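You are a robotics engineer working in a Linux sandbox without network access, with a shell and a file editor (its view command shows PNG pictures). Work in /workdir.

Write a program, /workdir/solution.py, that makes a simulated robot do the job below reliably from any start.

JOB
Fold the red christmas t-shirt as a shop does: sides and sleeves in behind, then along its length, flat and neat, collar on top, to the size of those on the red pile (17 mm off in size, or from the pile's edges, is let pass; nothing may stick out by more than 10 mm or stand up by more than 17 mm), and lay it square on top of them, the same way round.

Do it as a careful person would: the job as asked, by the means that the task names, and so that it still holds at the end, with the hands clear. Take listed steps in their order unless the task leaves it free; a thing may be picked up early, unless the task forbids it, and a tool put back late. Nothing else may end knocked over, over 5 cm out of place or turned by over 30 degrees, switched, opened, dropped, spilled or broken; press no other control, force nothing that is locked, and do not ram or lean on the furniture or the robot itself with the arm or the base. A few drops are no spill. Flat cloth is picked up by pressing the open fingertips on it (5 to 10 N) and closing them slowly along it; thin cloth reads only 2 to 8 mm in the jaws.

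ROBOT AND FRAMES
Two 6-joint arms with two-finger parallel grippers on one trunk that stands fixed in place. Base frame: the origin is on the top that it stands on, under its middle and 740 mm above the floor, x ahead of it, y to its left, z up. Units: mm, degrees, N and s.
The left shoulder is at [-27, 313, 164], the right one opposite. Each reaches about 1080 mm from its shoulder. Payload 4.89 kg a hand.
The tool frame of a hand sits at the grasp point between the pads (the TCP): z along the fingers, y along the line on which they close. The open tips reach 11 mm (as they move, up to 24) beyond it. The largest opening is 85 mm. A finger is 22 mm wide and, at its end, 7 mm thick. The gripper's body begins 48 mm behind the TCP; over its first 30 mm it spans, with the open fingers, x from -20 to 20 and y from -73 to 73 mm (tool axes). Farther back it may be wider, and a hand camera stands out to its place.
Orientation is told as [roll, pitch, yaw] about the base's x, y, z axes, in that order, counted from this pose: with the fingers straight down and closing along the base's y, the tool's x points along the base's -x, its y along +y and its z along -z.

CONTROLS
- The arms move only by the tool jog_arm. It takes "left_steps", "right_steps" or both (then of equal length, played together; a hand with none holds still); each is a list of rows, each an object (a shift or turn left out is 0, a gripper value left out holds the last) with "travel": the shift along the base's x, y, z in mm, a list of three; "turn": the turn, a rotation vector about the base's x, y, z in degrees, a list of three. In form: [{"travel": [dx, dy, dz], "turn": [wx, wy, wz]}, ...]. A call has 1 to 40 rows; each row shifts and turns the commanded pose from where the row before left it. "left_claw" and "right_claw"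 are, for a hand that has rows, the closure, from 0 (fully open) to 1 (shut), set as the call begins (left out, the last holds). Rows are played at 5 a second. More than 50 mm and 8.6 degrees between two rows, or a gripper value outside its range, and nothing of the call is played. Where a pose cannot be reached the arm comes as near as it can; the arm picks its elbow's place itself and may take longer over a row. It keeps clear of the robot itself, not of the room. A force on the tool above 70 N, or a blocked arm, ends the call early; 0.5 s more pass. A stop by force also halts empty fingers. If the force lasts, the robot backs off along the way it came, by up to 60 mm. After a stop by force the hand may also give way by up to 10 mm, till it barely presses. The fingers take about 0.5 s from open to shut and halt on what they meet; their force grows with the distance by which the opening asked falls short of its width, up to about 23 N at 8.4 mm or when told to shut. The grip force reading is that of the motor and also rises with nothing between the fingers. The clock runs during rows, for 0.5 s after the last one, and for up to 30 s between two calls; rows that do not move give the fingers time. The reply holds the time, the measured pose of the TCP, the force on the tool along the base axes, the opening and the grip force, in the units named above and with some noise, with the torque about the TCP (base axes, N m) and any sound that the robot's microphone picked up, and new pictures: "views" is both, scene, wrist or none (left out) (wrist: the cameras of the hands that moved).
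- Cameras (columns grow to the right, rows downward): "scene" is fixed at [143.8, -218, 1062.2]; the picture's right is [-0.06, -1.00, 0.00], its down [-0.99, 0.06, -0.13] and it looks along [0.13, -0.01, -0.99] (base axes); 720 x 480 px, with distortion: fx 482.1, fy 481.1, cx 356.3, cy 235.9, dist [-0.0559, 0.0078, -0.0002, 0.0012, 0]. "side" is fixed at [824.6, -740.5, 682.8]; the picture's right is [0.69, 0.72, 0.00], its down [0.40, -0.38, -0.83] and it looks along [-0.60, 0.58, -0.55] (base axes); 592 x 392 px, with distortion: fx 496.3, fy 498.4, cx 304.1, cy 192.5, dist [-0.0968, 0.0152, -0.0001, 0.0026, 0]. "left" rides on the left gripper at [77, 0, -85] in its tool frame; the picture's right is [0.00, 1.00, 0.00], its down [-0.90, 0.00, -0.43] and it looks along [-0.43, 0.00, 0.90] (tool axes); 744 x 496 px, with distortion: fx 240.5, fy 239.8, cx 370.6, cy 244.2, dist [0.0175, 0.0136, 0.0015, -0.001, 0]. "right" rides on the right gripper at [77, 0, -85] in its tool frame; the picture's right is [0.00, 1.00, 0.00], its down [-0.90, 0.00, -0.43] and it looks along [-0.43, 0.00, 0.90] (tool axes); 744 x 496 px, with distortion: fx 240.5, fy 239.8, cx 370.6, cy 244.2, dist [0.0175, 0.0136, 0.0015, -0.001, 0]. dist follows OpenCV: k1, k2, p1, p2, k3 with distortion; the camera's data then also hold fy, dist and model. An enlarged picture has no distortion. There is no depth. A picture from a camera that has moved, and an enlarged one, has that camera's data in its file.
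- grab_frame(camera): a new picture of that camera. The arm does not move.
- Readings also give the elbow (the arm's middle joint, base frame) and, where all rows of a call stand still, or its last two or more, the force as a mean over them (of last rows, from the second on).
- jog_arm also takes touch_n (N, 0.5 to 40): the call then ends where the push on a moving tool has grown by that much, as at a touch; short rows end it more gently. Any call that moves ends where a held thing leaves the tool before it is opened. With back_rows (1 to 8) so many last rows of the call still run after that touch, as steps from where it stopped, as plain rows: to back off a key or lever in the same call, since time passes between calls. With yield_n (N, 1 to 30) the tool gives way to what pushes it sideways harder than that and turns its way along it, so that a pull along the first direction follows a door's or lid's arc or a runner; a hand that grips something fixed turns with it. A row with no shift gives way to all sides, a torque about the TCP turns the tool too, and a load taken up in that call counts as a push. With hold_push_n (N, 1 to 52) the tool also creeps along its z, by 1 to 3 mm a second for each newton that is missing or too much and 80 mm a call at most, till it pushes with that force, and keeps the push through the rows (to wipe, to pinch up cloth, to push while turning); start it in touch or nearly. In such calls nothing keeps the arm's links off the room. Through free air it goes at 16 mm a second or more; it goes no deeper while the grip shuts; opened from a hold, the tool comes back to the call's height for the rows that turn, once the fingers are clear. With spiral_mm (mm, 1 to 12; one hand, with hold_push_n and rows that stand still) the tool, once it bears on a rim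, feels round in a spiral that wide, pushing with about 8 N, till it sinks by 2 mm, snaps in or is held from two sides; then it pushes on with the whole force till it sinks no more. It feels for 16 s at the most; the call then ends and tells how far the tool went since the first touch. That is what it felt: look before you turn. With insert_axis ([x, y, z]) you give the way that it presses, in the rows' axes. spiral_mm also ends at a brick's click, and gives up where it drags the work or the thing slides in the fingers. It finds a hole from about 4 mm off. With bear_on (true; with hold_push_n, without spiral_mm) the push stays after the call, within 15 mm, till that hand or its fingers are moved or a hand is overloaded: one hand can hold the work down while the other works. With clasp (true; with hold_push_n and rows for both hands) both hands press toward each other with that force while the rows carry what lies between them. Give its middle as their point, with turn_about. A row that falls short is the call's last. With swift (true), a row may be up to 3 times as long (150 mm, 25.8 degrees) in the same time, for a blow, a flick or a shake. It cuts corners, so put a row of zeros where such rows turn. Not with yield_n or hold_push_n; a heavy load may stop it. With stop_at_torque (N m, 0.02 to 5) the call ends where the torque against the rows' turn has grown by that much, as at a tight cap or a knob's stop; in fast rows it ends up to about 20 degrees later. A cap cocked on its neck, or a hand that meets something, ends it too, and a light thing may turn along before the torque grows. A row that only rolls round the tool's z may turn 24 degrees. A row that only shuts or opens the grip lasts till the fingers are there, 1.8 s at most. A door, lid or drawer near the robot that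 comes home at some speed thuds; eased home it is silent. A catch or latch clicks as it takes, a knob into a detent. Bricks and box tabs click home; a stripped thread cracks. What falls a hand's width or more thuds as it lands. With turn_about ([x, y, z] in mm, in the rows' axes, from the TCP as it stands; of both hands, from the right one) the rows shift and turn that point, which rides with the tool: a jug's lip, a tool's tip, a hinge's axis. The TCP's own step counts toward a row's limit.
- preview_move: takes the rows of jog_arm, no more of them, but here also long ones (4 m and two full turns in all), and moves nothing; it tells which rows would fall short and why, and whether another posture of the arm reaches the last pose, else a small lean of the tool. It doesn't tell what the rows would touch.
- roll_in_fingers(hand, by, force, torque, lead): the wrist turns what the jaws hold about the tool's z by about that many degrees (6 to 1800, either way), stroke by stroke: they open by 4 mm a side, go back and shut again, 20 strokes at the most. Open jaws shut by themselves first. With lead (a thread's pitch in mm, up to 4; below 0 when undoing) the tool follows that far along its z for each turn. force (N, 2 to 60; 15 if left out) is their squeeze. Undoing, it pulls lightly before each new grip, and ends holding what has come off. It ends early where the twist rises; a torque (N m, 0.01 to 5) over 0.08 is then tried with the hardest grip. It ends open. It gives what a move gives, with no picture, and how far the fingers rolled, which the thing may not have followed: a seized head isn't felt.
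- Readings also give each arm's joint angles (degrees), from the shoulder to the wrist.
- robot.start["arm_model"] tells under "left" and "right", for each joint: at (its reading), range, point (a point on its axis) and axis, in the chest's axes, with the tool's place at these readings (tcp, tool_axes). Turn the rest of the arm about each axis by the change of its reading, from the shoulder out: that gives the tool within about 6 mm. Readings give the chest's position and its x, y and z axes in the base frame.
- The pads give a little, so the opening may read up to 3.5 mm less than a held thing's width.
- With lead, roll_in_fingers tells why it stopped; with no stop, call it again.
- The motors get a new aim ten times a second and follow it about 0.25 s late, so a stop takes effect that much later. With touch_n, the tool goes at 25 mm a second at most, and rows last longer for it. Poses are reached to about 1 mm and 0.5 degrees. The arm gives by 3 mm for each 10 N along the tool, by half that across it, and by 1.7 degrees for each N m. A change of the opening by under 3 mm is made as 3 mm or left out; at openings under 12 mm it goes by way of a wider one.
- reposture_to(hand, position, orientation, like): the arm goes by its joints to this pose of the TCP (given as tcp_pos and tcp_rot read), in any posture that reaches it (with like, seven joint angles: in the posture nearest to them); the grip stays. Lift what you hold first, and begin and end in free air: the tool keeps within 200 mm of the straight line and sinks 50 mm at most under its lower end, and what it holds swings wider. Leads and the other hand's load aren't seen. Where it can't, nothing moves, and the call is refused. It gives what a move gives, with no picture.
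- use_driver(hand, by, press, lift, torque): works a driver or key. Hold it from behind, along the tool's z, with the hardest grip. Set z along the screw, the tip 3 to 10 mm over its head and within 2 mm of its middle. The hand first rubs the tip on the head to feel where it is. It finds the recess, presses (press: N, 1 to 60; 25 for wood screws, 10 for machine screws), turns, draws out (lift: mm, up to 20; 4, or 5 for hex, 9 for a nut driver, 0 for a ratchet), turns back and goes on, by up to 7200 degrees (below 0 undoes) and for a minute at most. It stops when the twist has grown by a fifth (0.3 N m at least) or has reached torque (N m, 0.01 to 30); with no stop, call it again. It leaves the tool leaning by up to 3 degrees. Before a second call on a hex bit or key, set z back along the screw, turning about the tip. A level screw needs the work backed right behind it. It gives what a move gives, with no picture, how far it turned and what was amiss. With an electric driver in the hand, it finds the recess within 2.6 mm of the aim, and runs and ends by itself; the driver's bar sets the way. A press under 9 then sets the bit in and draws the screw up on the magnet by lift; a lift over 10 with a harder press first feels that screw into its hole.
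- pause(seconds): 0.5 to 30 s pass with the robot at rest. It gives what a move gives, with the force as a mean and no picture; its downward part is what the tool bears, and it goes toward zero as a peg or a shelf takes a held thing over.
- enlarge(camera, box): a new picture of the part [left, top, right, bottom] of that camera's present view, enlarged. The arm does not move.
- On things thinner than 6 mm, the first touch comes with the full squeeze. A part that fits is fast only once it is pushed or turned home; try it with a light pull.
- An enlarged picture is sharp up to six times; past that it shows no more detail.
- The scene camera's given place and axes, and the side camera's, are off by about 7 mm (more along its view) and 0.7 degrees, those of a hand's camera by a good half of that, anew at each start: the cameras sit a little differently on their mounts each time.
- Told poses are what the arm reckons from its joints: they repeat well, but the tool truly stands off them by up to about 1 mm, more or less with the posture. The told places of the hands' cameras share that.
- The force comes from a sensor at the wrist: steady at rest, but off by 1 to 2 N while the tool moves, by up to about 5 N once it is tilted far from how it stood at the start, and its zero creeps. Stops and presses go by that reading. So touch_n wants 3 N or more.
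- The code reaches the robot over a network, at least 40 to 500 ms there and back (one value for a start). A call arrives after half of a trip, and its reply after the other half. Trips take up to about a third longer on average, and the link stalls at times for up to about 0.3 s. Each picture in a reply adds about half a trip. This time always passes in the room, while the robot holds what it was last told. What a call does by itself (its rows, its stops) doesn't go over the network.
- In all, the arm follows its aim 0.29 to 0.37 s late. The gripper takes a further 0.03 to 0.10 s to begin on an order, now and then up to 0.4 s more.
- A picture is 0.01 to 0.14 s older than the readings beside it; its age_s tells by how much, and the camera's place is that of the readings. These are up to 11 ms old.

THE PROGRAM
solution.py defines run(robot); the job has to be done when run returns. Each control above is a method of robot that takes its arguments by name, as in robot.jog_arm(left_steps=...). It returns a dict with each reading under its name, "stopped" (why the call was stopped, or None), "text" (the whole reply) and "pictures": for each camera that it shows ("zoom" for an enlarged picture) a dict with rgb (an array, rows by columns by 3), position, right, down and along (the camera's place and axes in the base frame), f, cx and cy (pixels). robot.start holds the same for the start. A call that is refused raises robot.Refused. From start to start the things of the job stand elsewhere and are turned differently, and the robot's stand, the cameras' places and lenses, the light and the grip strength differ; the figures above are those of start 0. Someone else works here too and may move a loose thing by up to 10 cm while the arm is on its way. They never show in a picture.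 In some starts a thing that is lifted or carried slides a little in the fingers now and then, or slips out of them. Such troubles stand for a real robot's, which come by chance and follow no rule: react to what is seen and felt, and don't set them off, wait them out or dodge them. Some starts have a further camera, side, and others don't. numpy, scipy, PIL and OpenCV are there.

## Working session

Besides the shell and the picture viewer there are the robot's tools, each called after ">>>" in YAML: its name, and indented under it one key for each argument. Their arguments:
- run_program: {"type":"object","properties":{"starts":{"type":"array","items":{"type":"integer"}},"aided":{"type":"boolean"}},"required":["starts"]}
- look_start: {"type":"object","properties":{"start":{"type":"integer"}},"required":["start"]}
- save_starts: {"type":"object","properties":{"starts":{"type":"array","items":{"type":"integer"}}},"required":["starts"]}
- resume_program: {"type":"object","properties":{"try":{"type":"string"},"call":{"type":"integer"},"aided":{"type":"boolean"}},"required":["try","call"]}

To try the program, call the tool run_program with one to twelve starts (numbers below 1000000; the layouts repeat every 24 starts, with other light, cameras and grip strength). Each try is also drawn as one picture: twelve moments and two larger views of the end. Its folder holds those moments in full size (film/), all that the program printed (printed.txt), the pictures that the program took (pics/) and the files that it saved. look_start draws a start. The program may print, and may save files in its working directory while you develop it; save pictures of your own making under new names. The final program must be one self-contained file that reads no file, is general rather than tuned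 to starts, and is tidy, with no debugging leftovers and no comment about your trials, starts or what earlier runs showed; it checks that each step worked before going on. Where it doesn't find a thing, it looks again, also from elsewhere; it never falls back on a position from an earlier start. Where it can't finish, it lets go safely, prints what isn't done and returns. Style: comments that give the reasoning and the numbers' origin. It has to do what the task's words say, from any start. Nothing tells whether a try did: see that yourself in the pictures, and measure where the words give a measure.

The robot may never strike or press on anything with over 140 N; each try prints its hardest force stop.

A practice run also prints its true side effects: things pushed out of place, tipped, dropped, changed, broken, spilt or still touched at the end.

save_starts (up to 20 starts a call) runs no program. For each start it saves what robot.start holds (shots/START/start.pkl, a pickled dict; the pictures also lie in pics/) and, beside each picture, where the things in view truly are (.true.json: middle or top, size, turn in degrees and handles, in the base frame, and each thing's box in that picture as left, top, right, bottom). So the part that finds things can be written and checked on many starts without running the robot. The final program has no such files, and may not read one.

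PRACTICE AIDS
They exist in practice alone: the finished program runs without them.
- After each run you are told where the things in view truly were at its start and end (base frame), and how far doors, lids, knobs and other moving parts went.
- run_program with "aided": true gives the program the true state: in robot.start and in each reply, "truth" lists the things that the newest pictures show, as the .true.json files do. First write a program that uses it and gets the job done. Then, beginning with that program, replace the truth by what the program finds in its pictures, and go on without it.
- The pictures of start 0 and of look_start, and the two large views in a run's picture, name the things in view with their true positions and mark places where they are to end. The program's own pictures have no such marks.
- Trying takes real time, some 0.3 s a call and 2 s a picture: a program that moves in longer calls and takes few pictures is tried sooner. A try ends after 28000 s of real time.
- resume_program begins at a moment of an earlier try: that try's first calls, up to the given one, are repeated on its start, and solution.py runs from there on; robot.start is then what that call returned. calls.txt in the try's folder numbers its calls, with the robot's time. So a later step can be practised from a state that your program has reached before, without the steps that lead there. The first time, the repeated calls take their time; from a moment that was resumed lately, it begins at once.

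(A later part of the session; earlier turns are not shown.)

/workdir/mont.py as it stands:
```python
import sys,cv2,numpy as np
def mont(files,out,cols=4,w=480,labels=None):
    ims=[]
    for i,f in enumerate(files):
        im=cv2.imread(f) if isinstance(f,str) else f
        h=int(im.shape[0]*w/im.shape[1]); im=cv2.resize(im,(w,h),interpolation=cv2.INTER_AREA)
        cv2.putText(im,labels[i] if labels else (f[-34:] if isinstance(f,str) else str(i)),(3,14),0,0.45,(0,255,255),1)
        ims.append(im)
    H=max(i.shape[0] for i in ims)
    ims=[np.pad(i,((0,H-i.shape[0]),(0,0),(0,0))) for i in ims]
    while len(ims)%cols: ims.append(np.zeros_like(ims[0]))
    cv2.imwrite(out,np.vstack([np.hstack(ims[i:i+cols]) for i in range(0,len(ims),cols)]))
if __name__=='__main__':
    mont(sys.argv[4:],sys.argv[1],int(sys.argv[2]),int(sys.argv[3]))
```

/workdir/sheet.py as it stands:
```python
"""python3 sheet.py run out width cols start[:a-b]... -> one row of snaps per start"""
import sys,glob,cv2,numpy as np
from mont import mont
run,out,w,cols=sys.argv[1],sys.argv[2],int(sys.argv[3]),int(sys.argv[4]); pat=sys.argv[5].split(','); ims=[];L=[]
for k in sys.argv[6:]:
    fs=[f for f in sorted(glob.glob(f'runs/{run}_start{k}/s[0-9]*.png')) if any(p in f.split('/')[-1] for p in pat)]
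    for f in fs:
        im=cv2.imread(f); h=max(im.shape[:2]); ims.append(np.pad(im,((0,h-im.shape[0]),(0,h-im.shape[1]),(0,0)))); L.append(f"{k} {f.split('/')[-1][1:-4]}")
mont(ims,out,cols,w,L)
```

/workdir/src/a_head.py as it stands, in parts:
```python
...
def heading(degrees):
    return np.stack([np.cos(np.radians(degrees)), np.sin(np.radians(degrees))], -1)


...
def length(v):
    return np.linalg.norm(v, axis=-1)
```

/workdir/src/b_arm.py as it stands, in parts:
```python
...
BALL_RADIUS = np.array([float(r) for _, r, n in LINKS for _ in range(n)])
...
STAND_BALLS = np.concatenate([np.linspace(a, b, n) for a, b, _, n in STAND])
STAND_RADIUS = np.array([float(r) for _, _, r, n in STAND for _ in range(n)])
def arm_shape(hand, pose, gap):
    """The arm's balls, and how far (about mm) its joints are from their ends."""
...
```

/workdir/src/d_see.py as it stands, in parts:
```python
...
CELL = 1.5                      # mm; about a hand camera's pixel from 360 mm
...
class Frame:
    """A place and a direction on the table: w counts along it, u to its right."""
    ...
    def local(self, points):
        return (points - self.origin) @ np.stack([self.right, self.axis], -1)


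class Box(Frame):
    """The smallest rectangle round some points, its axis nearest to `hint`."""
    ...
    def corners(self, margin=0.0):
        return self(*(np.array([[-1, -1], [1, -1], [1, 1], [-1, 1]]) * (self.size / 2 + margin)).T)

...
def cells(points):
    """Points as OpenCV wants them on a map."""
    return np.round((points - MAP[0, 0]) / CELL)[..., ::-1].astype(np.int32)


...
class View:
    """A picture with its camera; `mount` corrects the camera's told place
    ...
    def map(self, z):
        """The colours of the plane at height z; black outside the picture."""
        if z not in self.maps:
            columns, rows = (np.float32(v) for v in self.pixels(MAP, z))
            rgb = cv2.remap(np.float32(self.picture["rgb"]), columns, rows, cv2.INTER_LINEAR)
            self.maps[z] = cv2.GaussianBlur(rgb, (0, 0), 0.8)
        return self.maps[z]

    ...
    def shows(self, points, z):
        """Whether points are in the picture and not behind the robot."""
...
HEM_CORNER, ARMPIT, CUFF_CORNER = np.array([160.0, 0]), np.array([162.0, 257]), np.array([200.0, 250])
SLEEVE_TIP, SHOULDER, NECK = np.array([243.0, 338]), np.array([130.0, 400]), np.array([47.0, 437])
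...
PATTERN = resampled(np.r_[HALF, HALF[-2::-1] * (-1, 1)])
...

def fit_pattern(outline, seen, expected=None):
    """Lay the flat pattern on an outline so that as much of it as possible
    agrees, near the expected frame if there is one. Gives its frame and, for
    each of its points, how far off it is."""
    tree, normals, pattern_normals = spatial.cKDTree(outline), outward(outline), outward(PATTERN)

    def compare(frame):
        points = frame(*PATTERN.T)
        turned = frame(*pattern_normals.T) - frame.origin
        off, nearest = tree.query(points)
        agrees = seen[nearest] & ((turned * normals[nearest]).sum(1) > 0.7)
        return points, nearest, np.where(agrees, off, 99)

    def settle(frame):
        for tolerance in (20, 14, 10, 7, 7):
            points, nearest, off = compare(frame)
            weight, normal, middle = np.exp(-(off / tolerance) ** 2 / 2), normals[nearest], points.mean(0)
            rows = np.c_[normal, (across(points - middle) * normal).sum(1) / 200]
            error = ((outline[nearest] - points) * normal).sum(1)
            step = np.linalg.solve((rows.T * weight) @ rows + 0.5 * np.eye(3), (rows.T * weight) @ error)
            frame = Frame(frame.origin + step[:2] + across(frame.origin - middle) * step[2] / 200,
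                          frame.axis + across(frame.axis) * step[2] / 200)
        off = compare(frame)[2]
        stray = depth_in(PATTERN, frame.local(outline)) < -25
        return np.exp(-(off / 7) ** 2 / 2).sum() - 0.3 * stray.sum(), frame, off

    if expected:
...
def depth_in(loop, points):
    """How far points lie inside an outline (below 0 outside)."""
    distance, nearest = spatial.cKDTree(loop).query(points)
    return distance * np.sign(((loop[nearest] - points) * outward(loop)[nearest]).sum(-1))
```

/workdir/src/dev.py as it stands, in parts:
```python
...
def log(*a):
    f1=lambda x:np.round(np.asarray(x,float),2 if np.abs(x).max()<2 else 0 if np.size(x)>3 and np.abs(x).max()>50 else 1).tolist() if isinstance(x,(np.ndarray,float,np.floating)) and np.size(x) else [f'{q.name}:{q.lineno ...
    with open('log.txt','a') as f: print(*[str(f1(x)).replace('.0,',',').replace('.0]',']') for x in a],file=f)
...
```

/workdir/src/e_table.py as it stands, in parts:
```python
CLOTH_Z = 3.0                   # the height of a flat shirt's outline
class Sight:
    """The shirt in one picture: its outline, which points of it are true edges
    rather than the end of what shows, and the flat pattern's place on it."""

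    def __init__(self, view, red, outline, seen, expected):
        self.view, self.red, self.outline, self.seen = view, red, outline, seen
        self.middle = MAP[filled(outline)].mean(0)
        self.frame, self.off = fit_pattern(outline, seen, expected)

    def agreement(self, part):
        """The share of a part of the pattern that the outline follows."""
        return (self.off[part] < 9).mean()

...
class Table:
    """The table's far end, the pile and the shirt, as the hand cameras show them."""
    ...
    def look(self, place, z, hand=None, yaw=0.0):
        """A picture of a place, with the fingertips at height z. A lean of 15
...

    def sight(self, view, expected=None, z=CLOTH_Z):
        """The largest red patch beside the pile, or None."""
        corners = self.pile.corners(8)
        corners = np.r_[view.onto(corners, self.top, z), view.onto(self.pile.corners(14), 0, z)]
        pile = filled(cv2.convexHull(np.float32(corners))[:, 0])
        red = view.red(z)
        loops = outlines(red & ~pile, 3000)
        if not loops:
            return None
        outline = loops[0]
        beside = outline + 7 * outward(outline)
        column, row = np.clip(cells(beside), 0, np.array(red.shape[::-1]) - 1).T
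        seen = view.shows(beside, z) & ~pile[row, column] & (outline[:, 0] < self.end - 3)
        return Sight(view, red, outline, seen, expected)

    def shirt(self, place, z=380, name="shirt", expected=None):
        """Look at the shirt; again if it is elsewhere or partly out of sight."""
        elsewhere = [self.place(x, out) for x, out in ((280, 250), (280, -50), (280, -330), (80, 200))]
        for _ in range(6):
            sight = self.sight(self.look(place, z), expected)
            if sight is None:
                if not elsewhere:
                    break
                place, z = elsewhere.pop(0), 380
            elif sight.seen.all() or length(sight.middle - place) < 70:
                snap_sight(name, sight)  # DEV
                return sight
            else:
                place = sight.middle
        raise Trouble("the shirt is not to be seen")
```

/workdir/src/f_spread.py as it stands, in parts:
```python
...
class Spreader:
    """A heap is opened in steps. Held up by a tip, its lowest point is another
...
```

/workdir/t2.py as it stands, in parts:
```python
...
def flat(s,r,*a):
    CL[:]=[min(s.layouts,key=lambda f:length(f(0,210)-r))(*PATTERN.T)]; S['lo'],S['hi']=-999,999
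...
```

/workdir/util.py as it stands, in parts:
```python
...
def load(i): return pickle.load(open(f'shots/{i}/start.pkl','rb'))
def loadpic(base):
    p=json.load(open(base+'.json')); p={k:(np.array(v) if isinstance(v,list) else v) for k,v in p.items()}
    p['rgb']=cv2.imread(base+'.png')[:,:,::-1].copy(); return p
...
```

View /workdir/v/m.png

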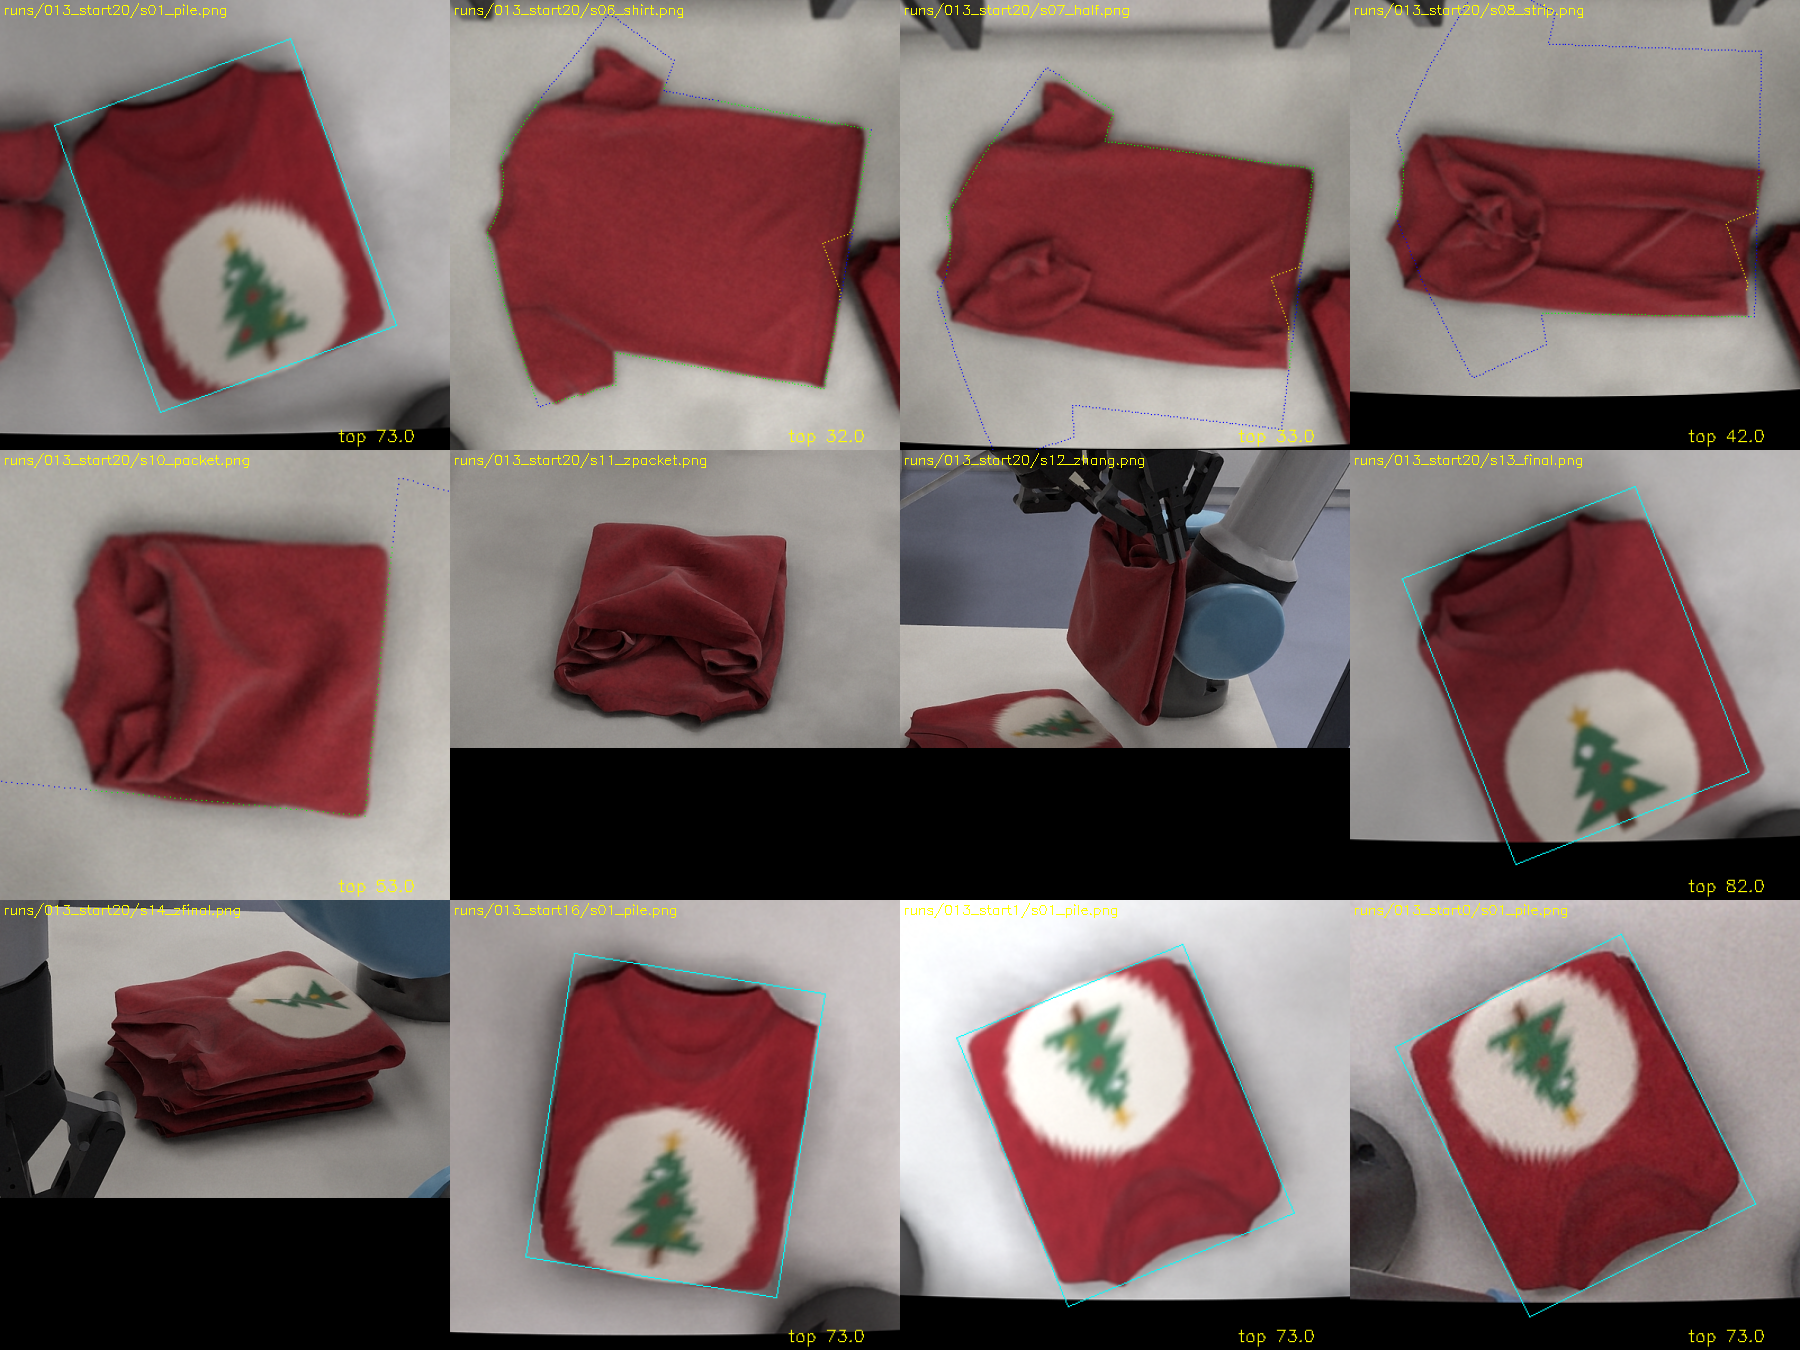

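```bash
cd /workdir; grep -v '^    T' runs/013_start13/log.txt | tail -14 | cut -c1-200; echo; grep -v '^    T' runs/013_start8/log.txt | head -30 | cut -c1-220; tail -3 runs/013_start13/calls.txt | cut -c1-600; cat runs/013_start20/pics/0[3]*.json | head -c 700; python3 sheet.py 013 v/m.png 220 9 shirt,half,slid,strip,packet,final,hang 0 1 6 19 2
```

```text
choice 17.5 (0, 1) 4
hem 84.8 -95.2 5 (0, 1) [267, -36.5] [0.18, 0.98]
   pinch/press 369.3 | [201,341,8,85,4,-31] F[-1,1,4] 30.0/0 | [140,-16,0,85,0,-1] F[2,-2,11] 31.2/1
   pinch/press 370.4 | [201,341,7,85,4,-31] F[0,1,7] 30.4/0 | [140,-16,1,85,0,-1] F[1,-1,10] 29.5/2
   lay_by_hem/pinch 372.4 | [201,341,8,85,4,-31] F[-1,0,5] 3.6/34 | [140,-16,2,85,0,-1] F[1,-1,9] 6.0/17
   lay_by_hem/follow 378.5 | [487,390,440,-11,-3,-21] F[-1,0,-1] 2.9/34 | [220,461,440,-11,1,-45] F[0,-1,0] 4.0/34
   lay_by_hem/stretch 380.9 | [520,381,440,-11,-11,-18] F[0,0,-1] 2.9/34 | [187,470,440,-11,1,-50] F[0,-1,0] 4.0/34
    ! ["stopped in row 5 (left hand): the force on the tool changed by as much as was asked; the commanded pose now lies on the row's line, as far along as the tool got"]
   spread/lay_by_hem 382.3 | [423,-78,8,-11,-1,-7] F[-4,-1,-4] 2.9/34 | [111,5,8,-11,2,-10] F[2,-1,0] 4.0/34
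    ! ['stopped in row 4 (left hand): the force on the tool passed its limit at 70 N (the readings are from after the stop); the commanded pose is now the measured one']
TROUBLE a move ended early: stopped in row 4 (left hand): the force on the tool passed its limit at 70 N (the readings are from after the stop); the commanded pose is now the measured one ['spread:950
   set_down 386.1 | [455,151,90,-11,-8,-20] F[-1,0,0] 2.9/34 | [145,235,90,-10,1,-44] F[0,-2,0] 4.0/34
   set_down/release 387.3 | [455,151,90,-11,-8,-20] F[-1,-1,0] 30.0/0 | [145,235,90,-10,1,-44] F[0,-1,0] 30.0/0
real 1800.9 22.3

   __init__/look 6.2 | [305,235,385,90,10,16] F[0,0,1] 85.3/0 | [390,-420,260,0,-1,0] F[0,0,0] 85.3/0
   __init__/look 10.6 | [390,420,260,90,0,0] F[0,-1,1] 85.3/0 | [306,-230,385,-90,10,-15] F[-1,1,0] 85.3/0
end 661.5 0.0
   calibrate/look 15.2 | [89,-93,330,90,1,15] F[0,0,1] 85.3/0 | [390,-420,260,-90,0,0] F[0,0,0] 85.3/0
   calibrate/look 17.5 | [89,-115,170,90,0,15] F[1,0,1] 85.3/0 | [390,-420,260,-90,0,0] F[0,0,0] 85.3/0
   calibrate/look 21.9 | [184,-202,230,0,15,0] F[0,0,1] 85.3/0 | [391,-417,260,-90,0,0] F[0,0,0] 85.3/0
   calibrate/look 26.1 | [116,-299,340,-81,3,-9] F[1,-1,0] 85.3/0 | [298,-476,223,-90,-1,1] F[0,0,0] 85.3/0
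   calibrate/look 32.3 | [400,418,260,-73,5,0] F[0,-1,1] 85.3/0 | [98,-331,332,-90,4,-18] F[0,1,0] 85.3/0
    ! ["right hand out of reach, approached as far as the arm can: row 20 (row 20: the arm can't take that pose from this posture; short by 8.0 mm and 0.0 degrees)"]
   calibrate/look 34.3 | [390,420,260,-75,0,0] F[0,0,0] 85.3/0 | [114,-331,244,-91,2,-25] F[0,1,-1] 85.3/0
    ! ["stopped in row 2 (right hand): the arm was blocked (arm near the robot's body); the commanded pose is now the measured one"]
   calibrate/look 35.6 | [390,420,260,-75,0,0] F[0,-1,1] 85.3/0 | [218,-180,228,0,23,4] F[0,1,0] 85.3/0
    ! ["stopped in row 3 (right hand): the arm was blocked (arm near the robot's body); the commanded pose is now the measured one"]
   calibrate/look 38.1 | [390,420,260,-75,0,0] F[0,-1,1] 85.3/0 | [90,-91,330,90,2,15] F[-1,1,0] 85.3/0
    ! ["right hand out of reach, approached as far as the arm can: row 3 (row 3: the arm would meet the robot's body; short by 12.0 mm and 6.0 degrees)"]
calib 2 [88, -201, 40, -0, 0, 0, 0, -0, 0, 0, 0, 0, 0, 0, 0] [0.49, 0.26, -0.2, -0.27]
   measure_pile/look 39.3 | [390,420,260,-75,0,0] F[0,0,1] 85.3/0 | [284,-205,260,0,16,0] F[0,1,0] 85.3/0
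    ! ["right hand out of reach, approached as far as the arm can: row 2 (row 2: the arm would meet the robot's body; short by 21.0 mm and 4.0 degrees)"]
EXC Traceback (most recent call last):
  File "solution.py", line 1358, in run
    try: _run(robot)
         ~~~~^^^^^^^
  File "solution.py", line 1332, in run
    table = Table(arms)
  File "solution.py", line 770, in __init__
    self.measure_pile()
    ~~~~~~~~~~~~~~~~~^^
  File "solution.py", line 855, in measure_pile
    view = self.look(self.pile.origin + (50, 0), 260)
  File "solution.py", line 788, in look
142 382.3 s jog_arm
143 386.1 s jog_arm
144 387.3 s jog_arm
{"position": [329.1, 109.4, 504.5], "right": [-0.0024, 1.0, 0.0033], "down": [0.983, 0.0017, 0.1834], "along": [0.1834, 0.0037, -0.983], "f": 240.5, "cx": 370.6, "cy": 244.2, "fy": 239.8, "dist": [0.0175, 0.0136, 0.0015, -0.001, 0], "model": "radial", "age_s": 0.037}{"position": [302.0, 8.3, 504.3], "right": [-0.0026, 1.0, -0.0044], "down": [0.9829, 0.0034, 0.1843], "along": [0.1843, -0.0038, -0.9829], "f": 240.5, "cx": 370.6, "cy": 244.2, "fy": 239.8, "dist": [0.0175, 0.0136, 0.0015, -0.001, 0], "model": "radial", "age_s": 0.054}
```

View /workdir/v/m.png

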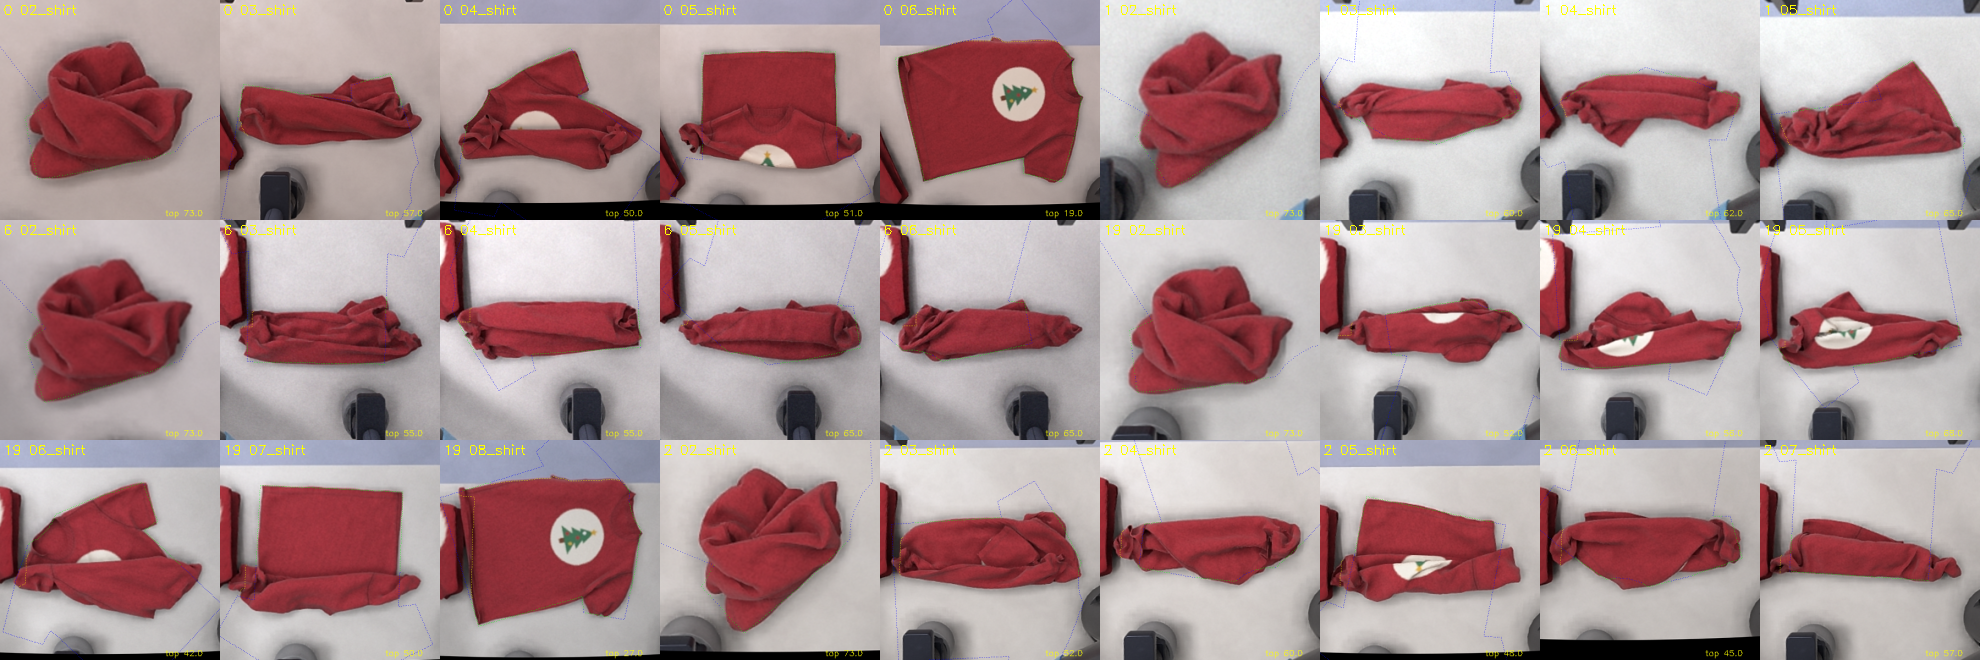

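```bash
cd /workdir; cat > coll.py <<'E'
"""collect the sights of a run with their truth"""
exec(''.join(open(f'src/{f}.py').read() for f in ('a_head','b_arm','c_move','d_see','e_table')))
import sys,glob,re,pickle,ast
from util import loadpic
out=[]
for d in sorted(glob.glob(f'runs/{sys.argv[1]}_start*')):
    calls=[l.split() for l in open(d+'/calls.txt') if 'grab_frame' in l]; T=None; ends=[]; tb=Table.__new__(Table); kind=''
    for l in open(d+'/log.txt'):
        if l.startswith('end '): tb.end=float(l.split()[1])
        if l.startswith('pile '):
            v=[float(x) for x in re.findall(r'-?[\d.]+',l)]; f=Frame(v[:2],heading(v[2]+90)); tb.pile=Box(f(*(np.array(v[3:5])/2*[[-1,-1],[1,-1],[1,1],[-1,1]]).T),f.axis); tb.top=v[5]
        if l.startswith('    T'): T=np.array([float(x) for x in re.findall(r'-?[\d.]+',l)][:12]).reshape(4,3)
        m=re.match(r'\s+(\S+) ([\d.]+) \| (\[.*?\]) F\S+ ([\d.]+)\S+ \| (\[.*?\]) F\S+ ([\d.]+)',l)
        if m:
            t=float(m[2]); poses=np.array([ast.literal_eval(m[3]),ast.literal_eval(m[5])],float); gaps=float(m[4]),float(m[6])
            if m[1].endswith('release'): ends=list(poses[:,:2]); kind=m[1]
        if l.startswith('snap') and l.split()[2]=='shirt':
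            c=next(c for c in calls if float(c[1])>=t); pic=loadpic(glob.glob(f'{d}/pics/{int(c[0]):03d}_*.png')[0][:-4])
            balls=np.concatenate([arm_shape(h,poses[h],gaps[h])[0] for h in (0,1)]+[STAND_BALLS])
            out.append(dict(name=d.split('start')[1]+'_'+l.split()[1],pic=pic,balls=balls,end=tb.end,pile=(tb.pile.corners(),tb.pile.axis),top=tb.top,ends=ends,kind=kind,T=T))
pickle.dump(out,open(f'v/sights{sys.argv[1]}.pkl','wb')); print(len(out))
E
python3 coll.py 013
python3 - <<'E'
s=open('/workdir/src/d_see.py').read()
s=s.replace('''def fit_pattern(outline, seen, expected=None):
    """Lay the flat pattern on an outline so that as much of it as possible
    agrees, near the expected frame if there is one. Gives its frame and, for
    each of its points, how far off it is."""
''','''def fit_pattern(outline, seen, flat_x, expected=None):
    """Lay the flat pattern on an outline so that as much of it as possible
    agrees, near the expected frame if there is one. Only between the two
    flat_x need the cloth lie flat. Gives the pattern's frame and, for each of
    its points, how far off it is."""
    seen = seen & (outline[:, 0] > flat_x[0])
''')
s=s.replace('''        off = compare(frame)[2]
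        stray = depth_in(PATTERN, frame.local(outline)) < -25
        return np.exp(-(off / 7) ** 2 / 2).sum() - 0.3 * stray.sum(), frame, off
''','''        points, _, off = compare(frame)
        stray = depth_in(PATTERN, frame.local(outline)) < -25
        missing = (depth_in(outline, points) < -20) & (points[:, 0] > flat_x[0] + 30) & (points[:, 0] < flat_x[1])
        return np.exp(-(off / 8) ** 2 / 2).sum() - 0.3 * stray.sum() - 0.4 * missing.sum(), frame, off
''')
open('/workdir/src/d_see.py','w').write(s)
s=open('/workdir/src/e_table.py').read()
s=s.replace('''    """The shirt in one picture: its outline, which points of it are true edges
    rather than the end of what shows, and the flat pattern's place on it."""

    def __init__(self, view, red, outline, seen, expected):''','''    """The shirt in one picture: its outline, and which points of it are true
    edges rather than the end of what shows."""

    def __init__(self, view, red, outline, seen):''')
s=s.replace('''        self.frame, self.off = fit_pattern(outline, seen, expected)
''','''        self.frame = self.off = None

    def fit(self, flat_x, expected=None):
        self.frame, self.off = fit_pattern(self.outline, self.seen, flat_x, expected)
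''')
s=s.replace("def sight(self, view, expected=None, z=CLOTH_Z):","def sight(self, view, z=CLOTH_Z):").replace("Sight(view, red, outline, seen, expected)","Sight(view, red, outline, seen)")
s=s.replace('name="shirt", expected=None):','name="shirt"):').replace("self.sight(self.look(place, z), expected)","self.sight(self.look(place, z))")
open('/workdir/src/e_table.py','w').write(s)
E
cat > t10.py <<'E'
exec(''.join(open(f'src/{f}.py').read() for f in ('a_head','b_arm','c_move','d_see','e_table','f_spread')))
import sys,pickle
from mont import mont
def crop(im,c,half=300):
    j,i=cells(np.array(c)); h=int(half/CELL); im=np.pad(im,((h,h),(h,h),(0,0)))
    return np.ascontiguousarray(im[i:i+2*h,j:j+2*h][::-1,::-1,::-1])
ims=[];L=[]
for d in pickle.load(open(f'v/sights{sys.argv[1]}.pkl','rb')):
    if not d['ends'] or (sys.argv[2:] and d['name'] not in sys.argv[2:]): continue
    tb=Table.__new__(Table); tb.end,tb.top,tb.pile=d['end'],d['top'],Box(*d['pile'])
    s=tb.sight(View(d['pic'],np.zeros(6),d['balls'],.8*np.r_[BALL_RADIUS,BALL_RADIUS,STAND_RADIUS]))
    sp=Spreader.__new__(Spreader); sp.table=tb; sp.ends=d['ends']
    s.fit((np.mean(d['ends'],0)[0]+25 if 'towards' in d['kind'] else -999,tb.end))
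    C=sp.corners(s,HEM_CORNER)+sp.corners(s,SLEEVE_TIP); T=d['T'][:,:2]
    im=np.uint8(s.view.map(3)).copy(); P_=lambda p:tuple(map(int,cells(np.array(p))))
    for p,e in zip(s.frame(*PATTERN.T),s.off): cv2.circle(im,P_(p),1,(0,255,0) if e<9 else (0,0,255),-1)
    for k,p in enumerate(T): cv2.circle(im,P_(p),5,(255,255,0) if k<2 else (0,255,255),-1)
    err=[]
    for k,c in enumerate(C):
        if c: cv2.circle(im,P_(c[0]),11,(255,255,0) if k<2 else (0,255,255),2)
        err.append('%d'%length(T[k//2*2:][:2]-c[0]).min() if c else '-')
    o=s.outline; ims.append(crop(im,(o.min(0)+o.max(0))/2,300)); L.append(f"{d['name']} {s.agreement(slice(None)):.2f} {' '.join(err)}")
mont(ims,'v/m.png',10,196,L)
E
python3 t10.py 013
```

```text
Traceback (most recent call last):
  File "/workdir/coll.py", line 18, in <module>
    c=next(c for c in calls if float(c[1])>=t); pic=loadpic(glob.glob(f'{d}/pics/{int(c[0]):03d}_*.png')[0][:-4])
                                                            ~~~~~~~~~~~~~~~~~~~~~~~~~~~~~~~~~~~~~~~~~~~~^^^
IndexError: list index out of range
Traceback (most recent call last):
  File "/workdir/t10.py", line 8, in <module>
    for d in pickle.load(open(f'v/sights{sys.argv[1]}.pkl','rb')):
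                         ~~~~^^^^^^^^^^^^^^^^^^^^^^^^^^^^^^^^^^^
FileNotFoundError: [Errno 2] No such file or directory: 'v/sights013.pkl'
```

View /workdir/v/m.png

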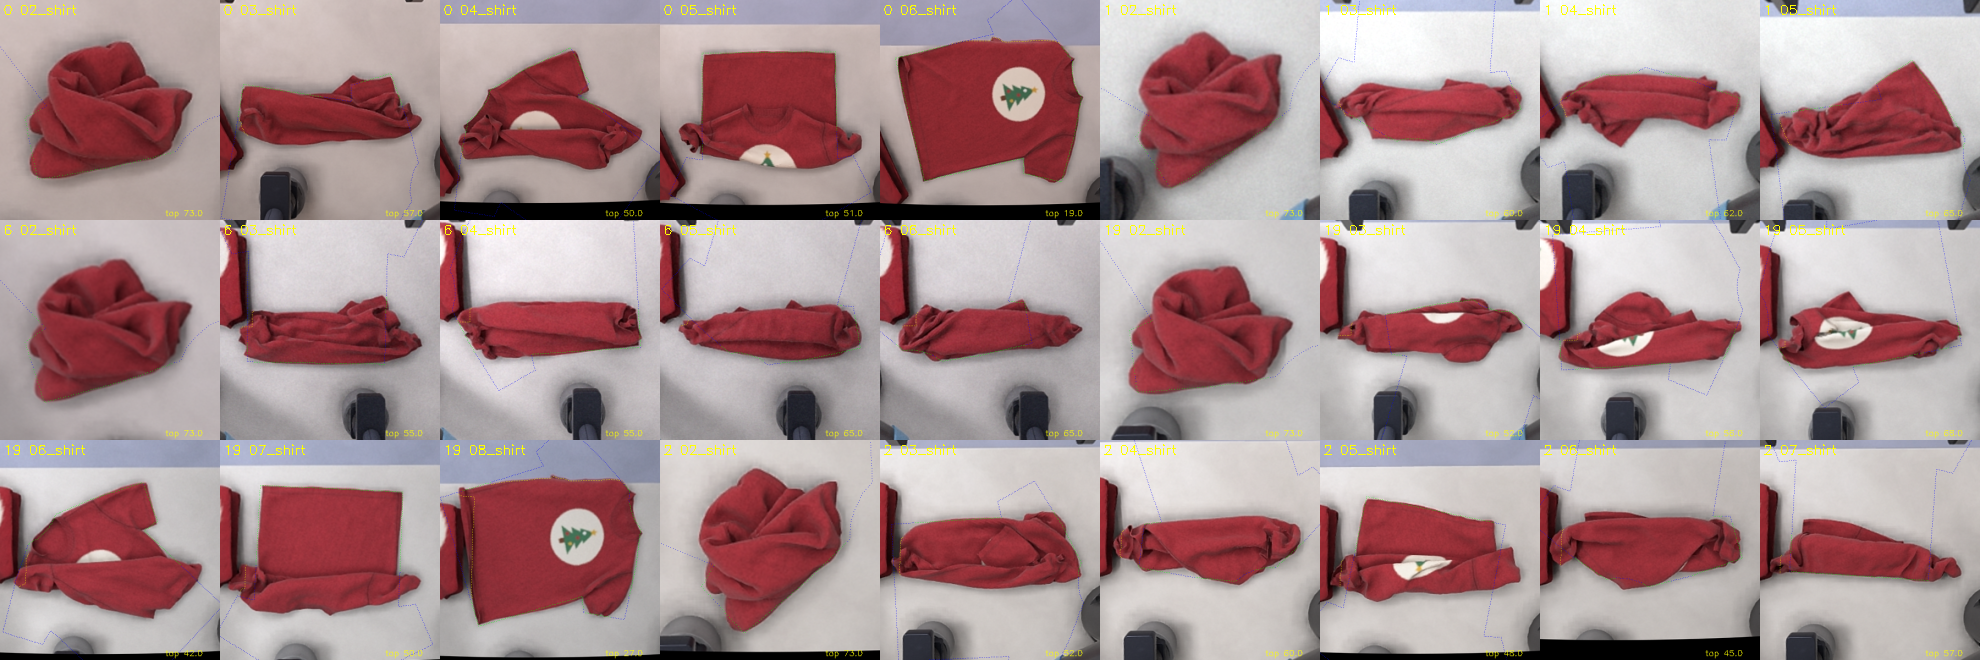

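```bash
cd /workdir && ls && wc -l src/*.py && cat build.sh && cat src/a_head.py src/par.py src/dev.py src/z_dev.py
```

```text
arm.py
build.sh
coll.py
dbg.py
e1.py
e10.py
e2.py
e3.py
e4.py
e5.py
e6.py
e7.py
e8.py
e9.py
fake.py
fit.pkl
fit0.py
fit1.py
fit2.py
last.sh
lg.py
lib0.py
lib1.py
lib2.py
mont.py
pics
runs
sheet.py
shots
solution.py
src
start0
t1.py
t10.py
t2.py
t3.py
t4.py
t5.py
t6.py
t7.py
t8.py
t9.py
util.py
v
   41 src/a_head.py
  193 src/b_arm.py
  201 src/c_move.py
  233 src/d_see.py
   36 src/dev.py
  192 src/e_table.py
  225 src/f_spread.py
  174 src/g_fold.py
   42 src/h_job.py
    3 src/par.py
    6 src/z_dev.py
 1346 total
cd /workdir/src; for f in a_head.py b_arm.py c_move.py d_see.py dev.py par.py e_table.py f_spread.py g_fold.py h_job.py z_dev.py; do cat $f; echo; echo; done > ../solution.py
import itertools
from collections import namedtuple

import cv2
import numpy as np
from scipy import ndimage, optimize, spatial
from scipy.spatial.transform import Rotation

HANDS = ("left", "right")
UP = np.array([0.0, 0.0, 1.0])


class Trouble(Exception):
    """A step did not work; the caller looks again and decides anew."""


def unit(v):
    v = np.asarray(v, float)
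    return v / (np.linalg.norm(v, axis=-1, keepdims=True) + 1e-9)


def heading(degrees):
    return np.stack([np.cos(np.radians(degrees)), np.sin(np.radians(degrees))], -1)


def angle(v):
    return np.degrees(np.arctan2(v[..., 1], v[..., 0]))


def wrap(degrees):
    return (degrees + 180) % 360 - 180


def across(v):
    """v turned a quarter turn anticlockwise."""
    return np.stack([-v[..., 1], v[..., 0]], -1)


def length(v):
    return np.linalg.norm(v, axis=-1)

P=dict(tilt=100,lean=25,hemwipe=0,width=-4,xc=310,slidegap=30,back=8,loose=45,short=0,lenwipe=30,pgap=40,pin=16,pbite=14,drag=20,over=0,endz=14,pwipe=30,attempts=1)
VARS={20:dict(pgap=50),8:dict(lean=0),14:dict(lenwipe=0),11:dict(pwipe=0),9:dict(slidegap=0),0:dict(slidegap=0),6:dict(slidegap=0),2:dict(slidegap=0,lean=0)}
P.update(VARS.get(START,{}))
import os, time, traceback, pickle
START=int(os.getcwd().split('start')[-1]) if 'start' in os.getcwd() else 0
LAY=START%24; VAR=START//24
def log(*a):
    f1=lambda x:np.round(np.asarray(x,float),2 if np.abs(x).max()<2 else 0 if np.size(x)>3 and np.abs(x).max()>50 else 1).tolist() if isinstance(x,(np.ndarray,float,np.floating)) and np.size(x) else [f'{q.name}:{q.lineno}' for q in x] if isinstance(x,list) and x and hasattr(x[0],'lineno') else tuple(f1(y) for y in x) if isinstance(x,tuple) else x
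    with open('log.txt','a') as f: print(*[str(f1(x)).replace('.0,',',').replace('.0]',']') for x in a],file=f)
def trace_reply(s):
    l=s.reply; I=lambda v:str([int(round(x)) for x in v]).replace(' ','')
    names=[f.name for f in traceback.extract_stack()[-7:-2] if f.name not in ('play','move','jog','run','job','shift')]
    log('  ','/'.join(names[-2:]),l['time_s'],*[f"| {I(s.poses[k])} F{I(l[h+'_wrist_force'])} {l[h+'_finger_gap']}/{l[h+'_grip_force']:.0f}" for k,h in enumerate(HANDS)])
    ex=[x for x in l['text'].split('\n') if not x.startswith(('left_','right_','chest','time_s','left joints','right joints','stops so','picture'))]
    if ex and ex!=['']: log('    !',str(ex)[:260])
    global TRUTH
    for t in l.get('truth') or []:
        if 'own_corners' in t and 'christmas' in t['name']: TRUTH=t; log('    T',t.get('own_corners'),t.get('neck'),t.get('lies_open'),t.get('top_z'))
TRUTH={}; COUNT=[0]
def snap(name,view,z,c,half,lines=(),dots=()):
    s=half/200; g=np.stack(np.meshgrid(c[0]+half-s*np.arange(400),c[1]+half-s*np.arange(400),indexing='ij'),-1)
    im=cv2.remap(view.picture['rgb'],*(np.float32(v) for v in view.pixels(g,z)),cv2.INTER_CUBIC)[:,:,::-1].copy()
    px=lambda p:np.round((np.array(c)+half-p)/s)[...,::-1].astype(np.int32)
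    for l in lines: cv2.polylines(im,[px(l)],True,(255,255,0))
    for p,col in dots: cv2.circle(im,tuple(map(int,px(p))),0,col,-1)
    cv2.putText(im,f"top {TRUTH.get('top_z')}",(300,392),0,.5,(0,255,255),1)
    COUNT[0]+=1; cv2.imwrite(f's{COUNT[0]:02d}_{name}.png',im); log('snap',COUNT[0],name,'top',TRUTH.get('top_z'))
def snap_sight(name,s):
    o=s.outline; half=max(170,np.ptp(o,axis=0).max()/2+45)
    snap(name,s.view,CLOTH_Z,(o.min(0)+o.max(0))/2,half,dots=[(p,(0,255,0) if e<9 else (255,0,0)) for p,e in zip(s.frame(*PATTERN.T),s.off)]+[(p,(0,255,255)) for p in o[~s.seen]])
def side_zoom(A,name,c,half):
    p=A.robot.start['pictures'].get('side')
    if p is None: return
    X=np.array([*c,20])[:3]-p['position']; z=X@p['along']
    u=p['cx']+p['f']*(X@p['right'])/z; v=p['cy']+p['f']*(X@p['down'])/z; d=half*p['f']/z; H,W=p['rgb'].shape[:2]
    try:
        q=A.robot.enlarge(camera='side',box=[int(max(0,u-d)),int(max(0,v-d*.8)),int(min(W,u+d)),int(min(H,v+d*.8))])
        COUNT[0]+=1; cv2.imwrite(f's{COUNT[0]:02d}_z{name}.png',q['pictures']['zoom']['rgb'][:,:,::-1])
    except Exception as e: log('zoom',str(e)[:100])
_run=run
def run(robot):
    t0=time.time(); c0=time.process_time()
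    try: _run(robot)
    except Exception as e: log('EXC',traceback.format_exc()[-900:]); print('EXC',str(e)[:150])
    log('real',time.time()-t0,time.process_time()-c0)
```

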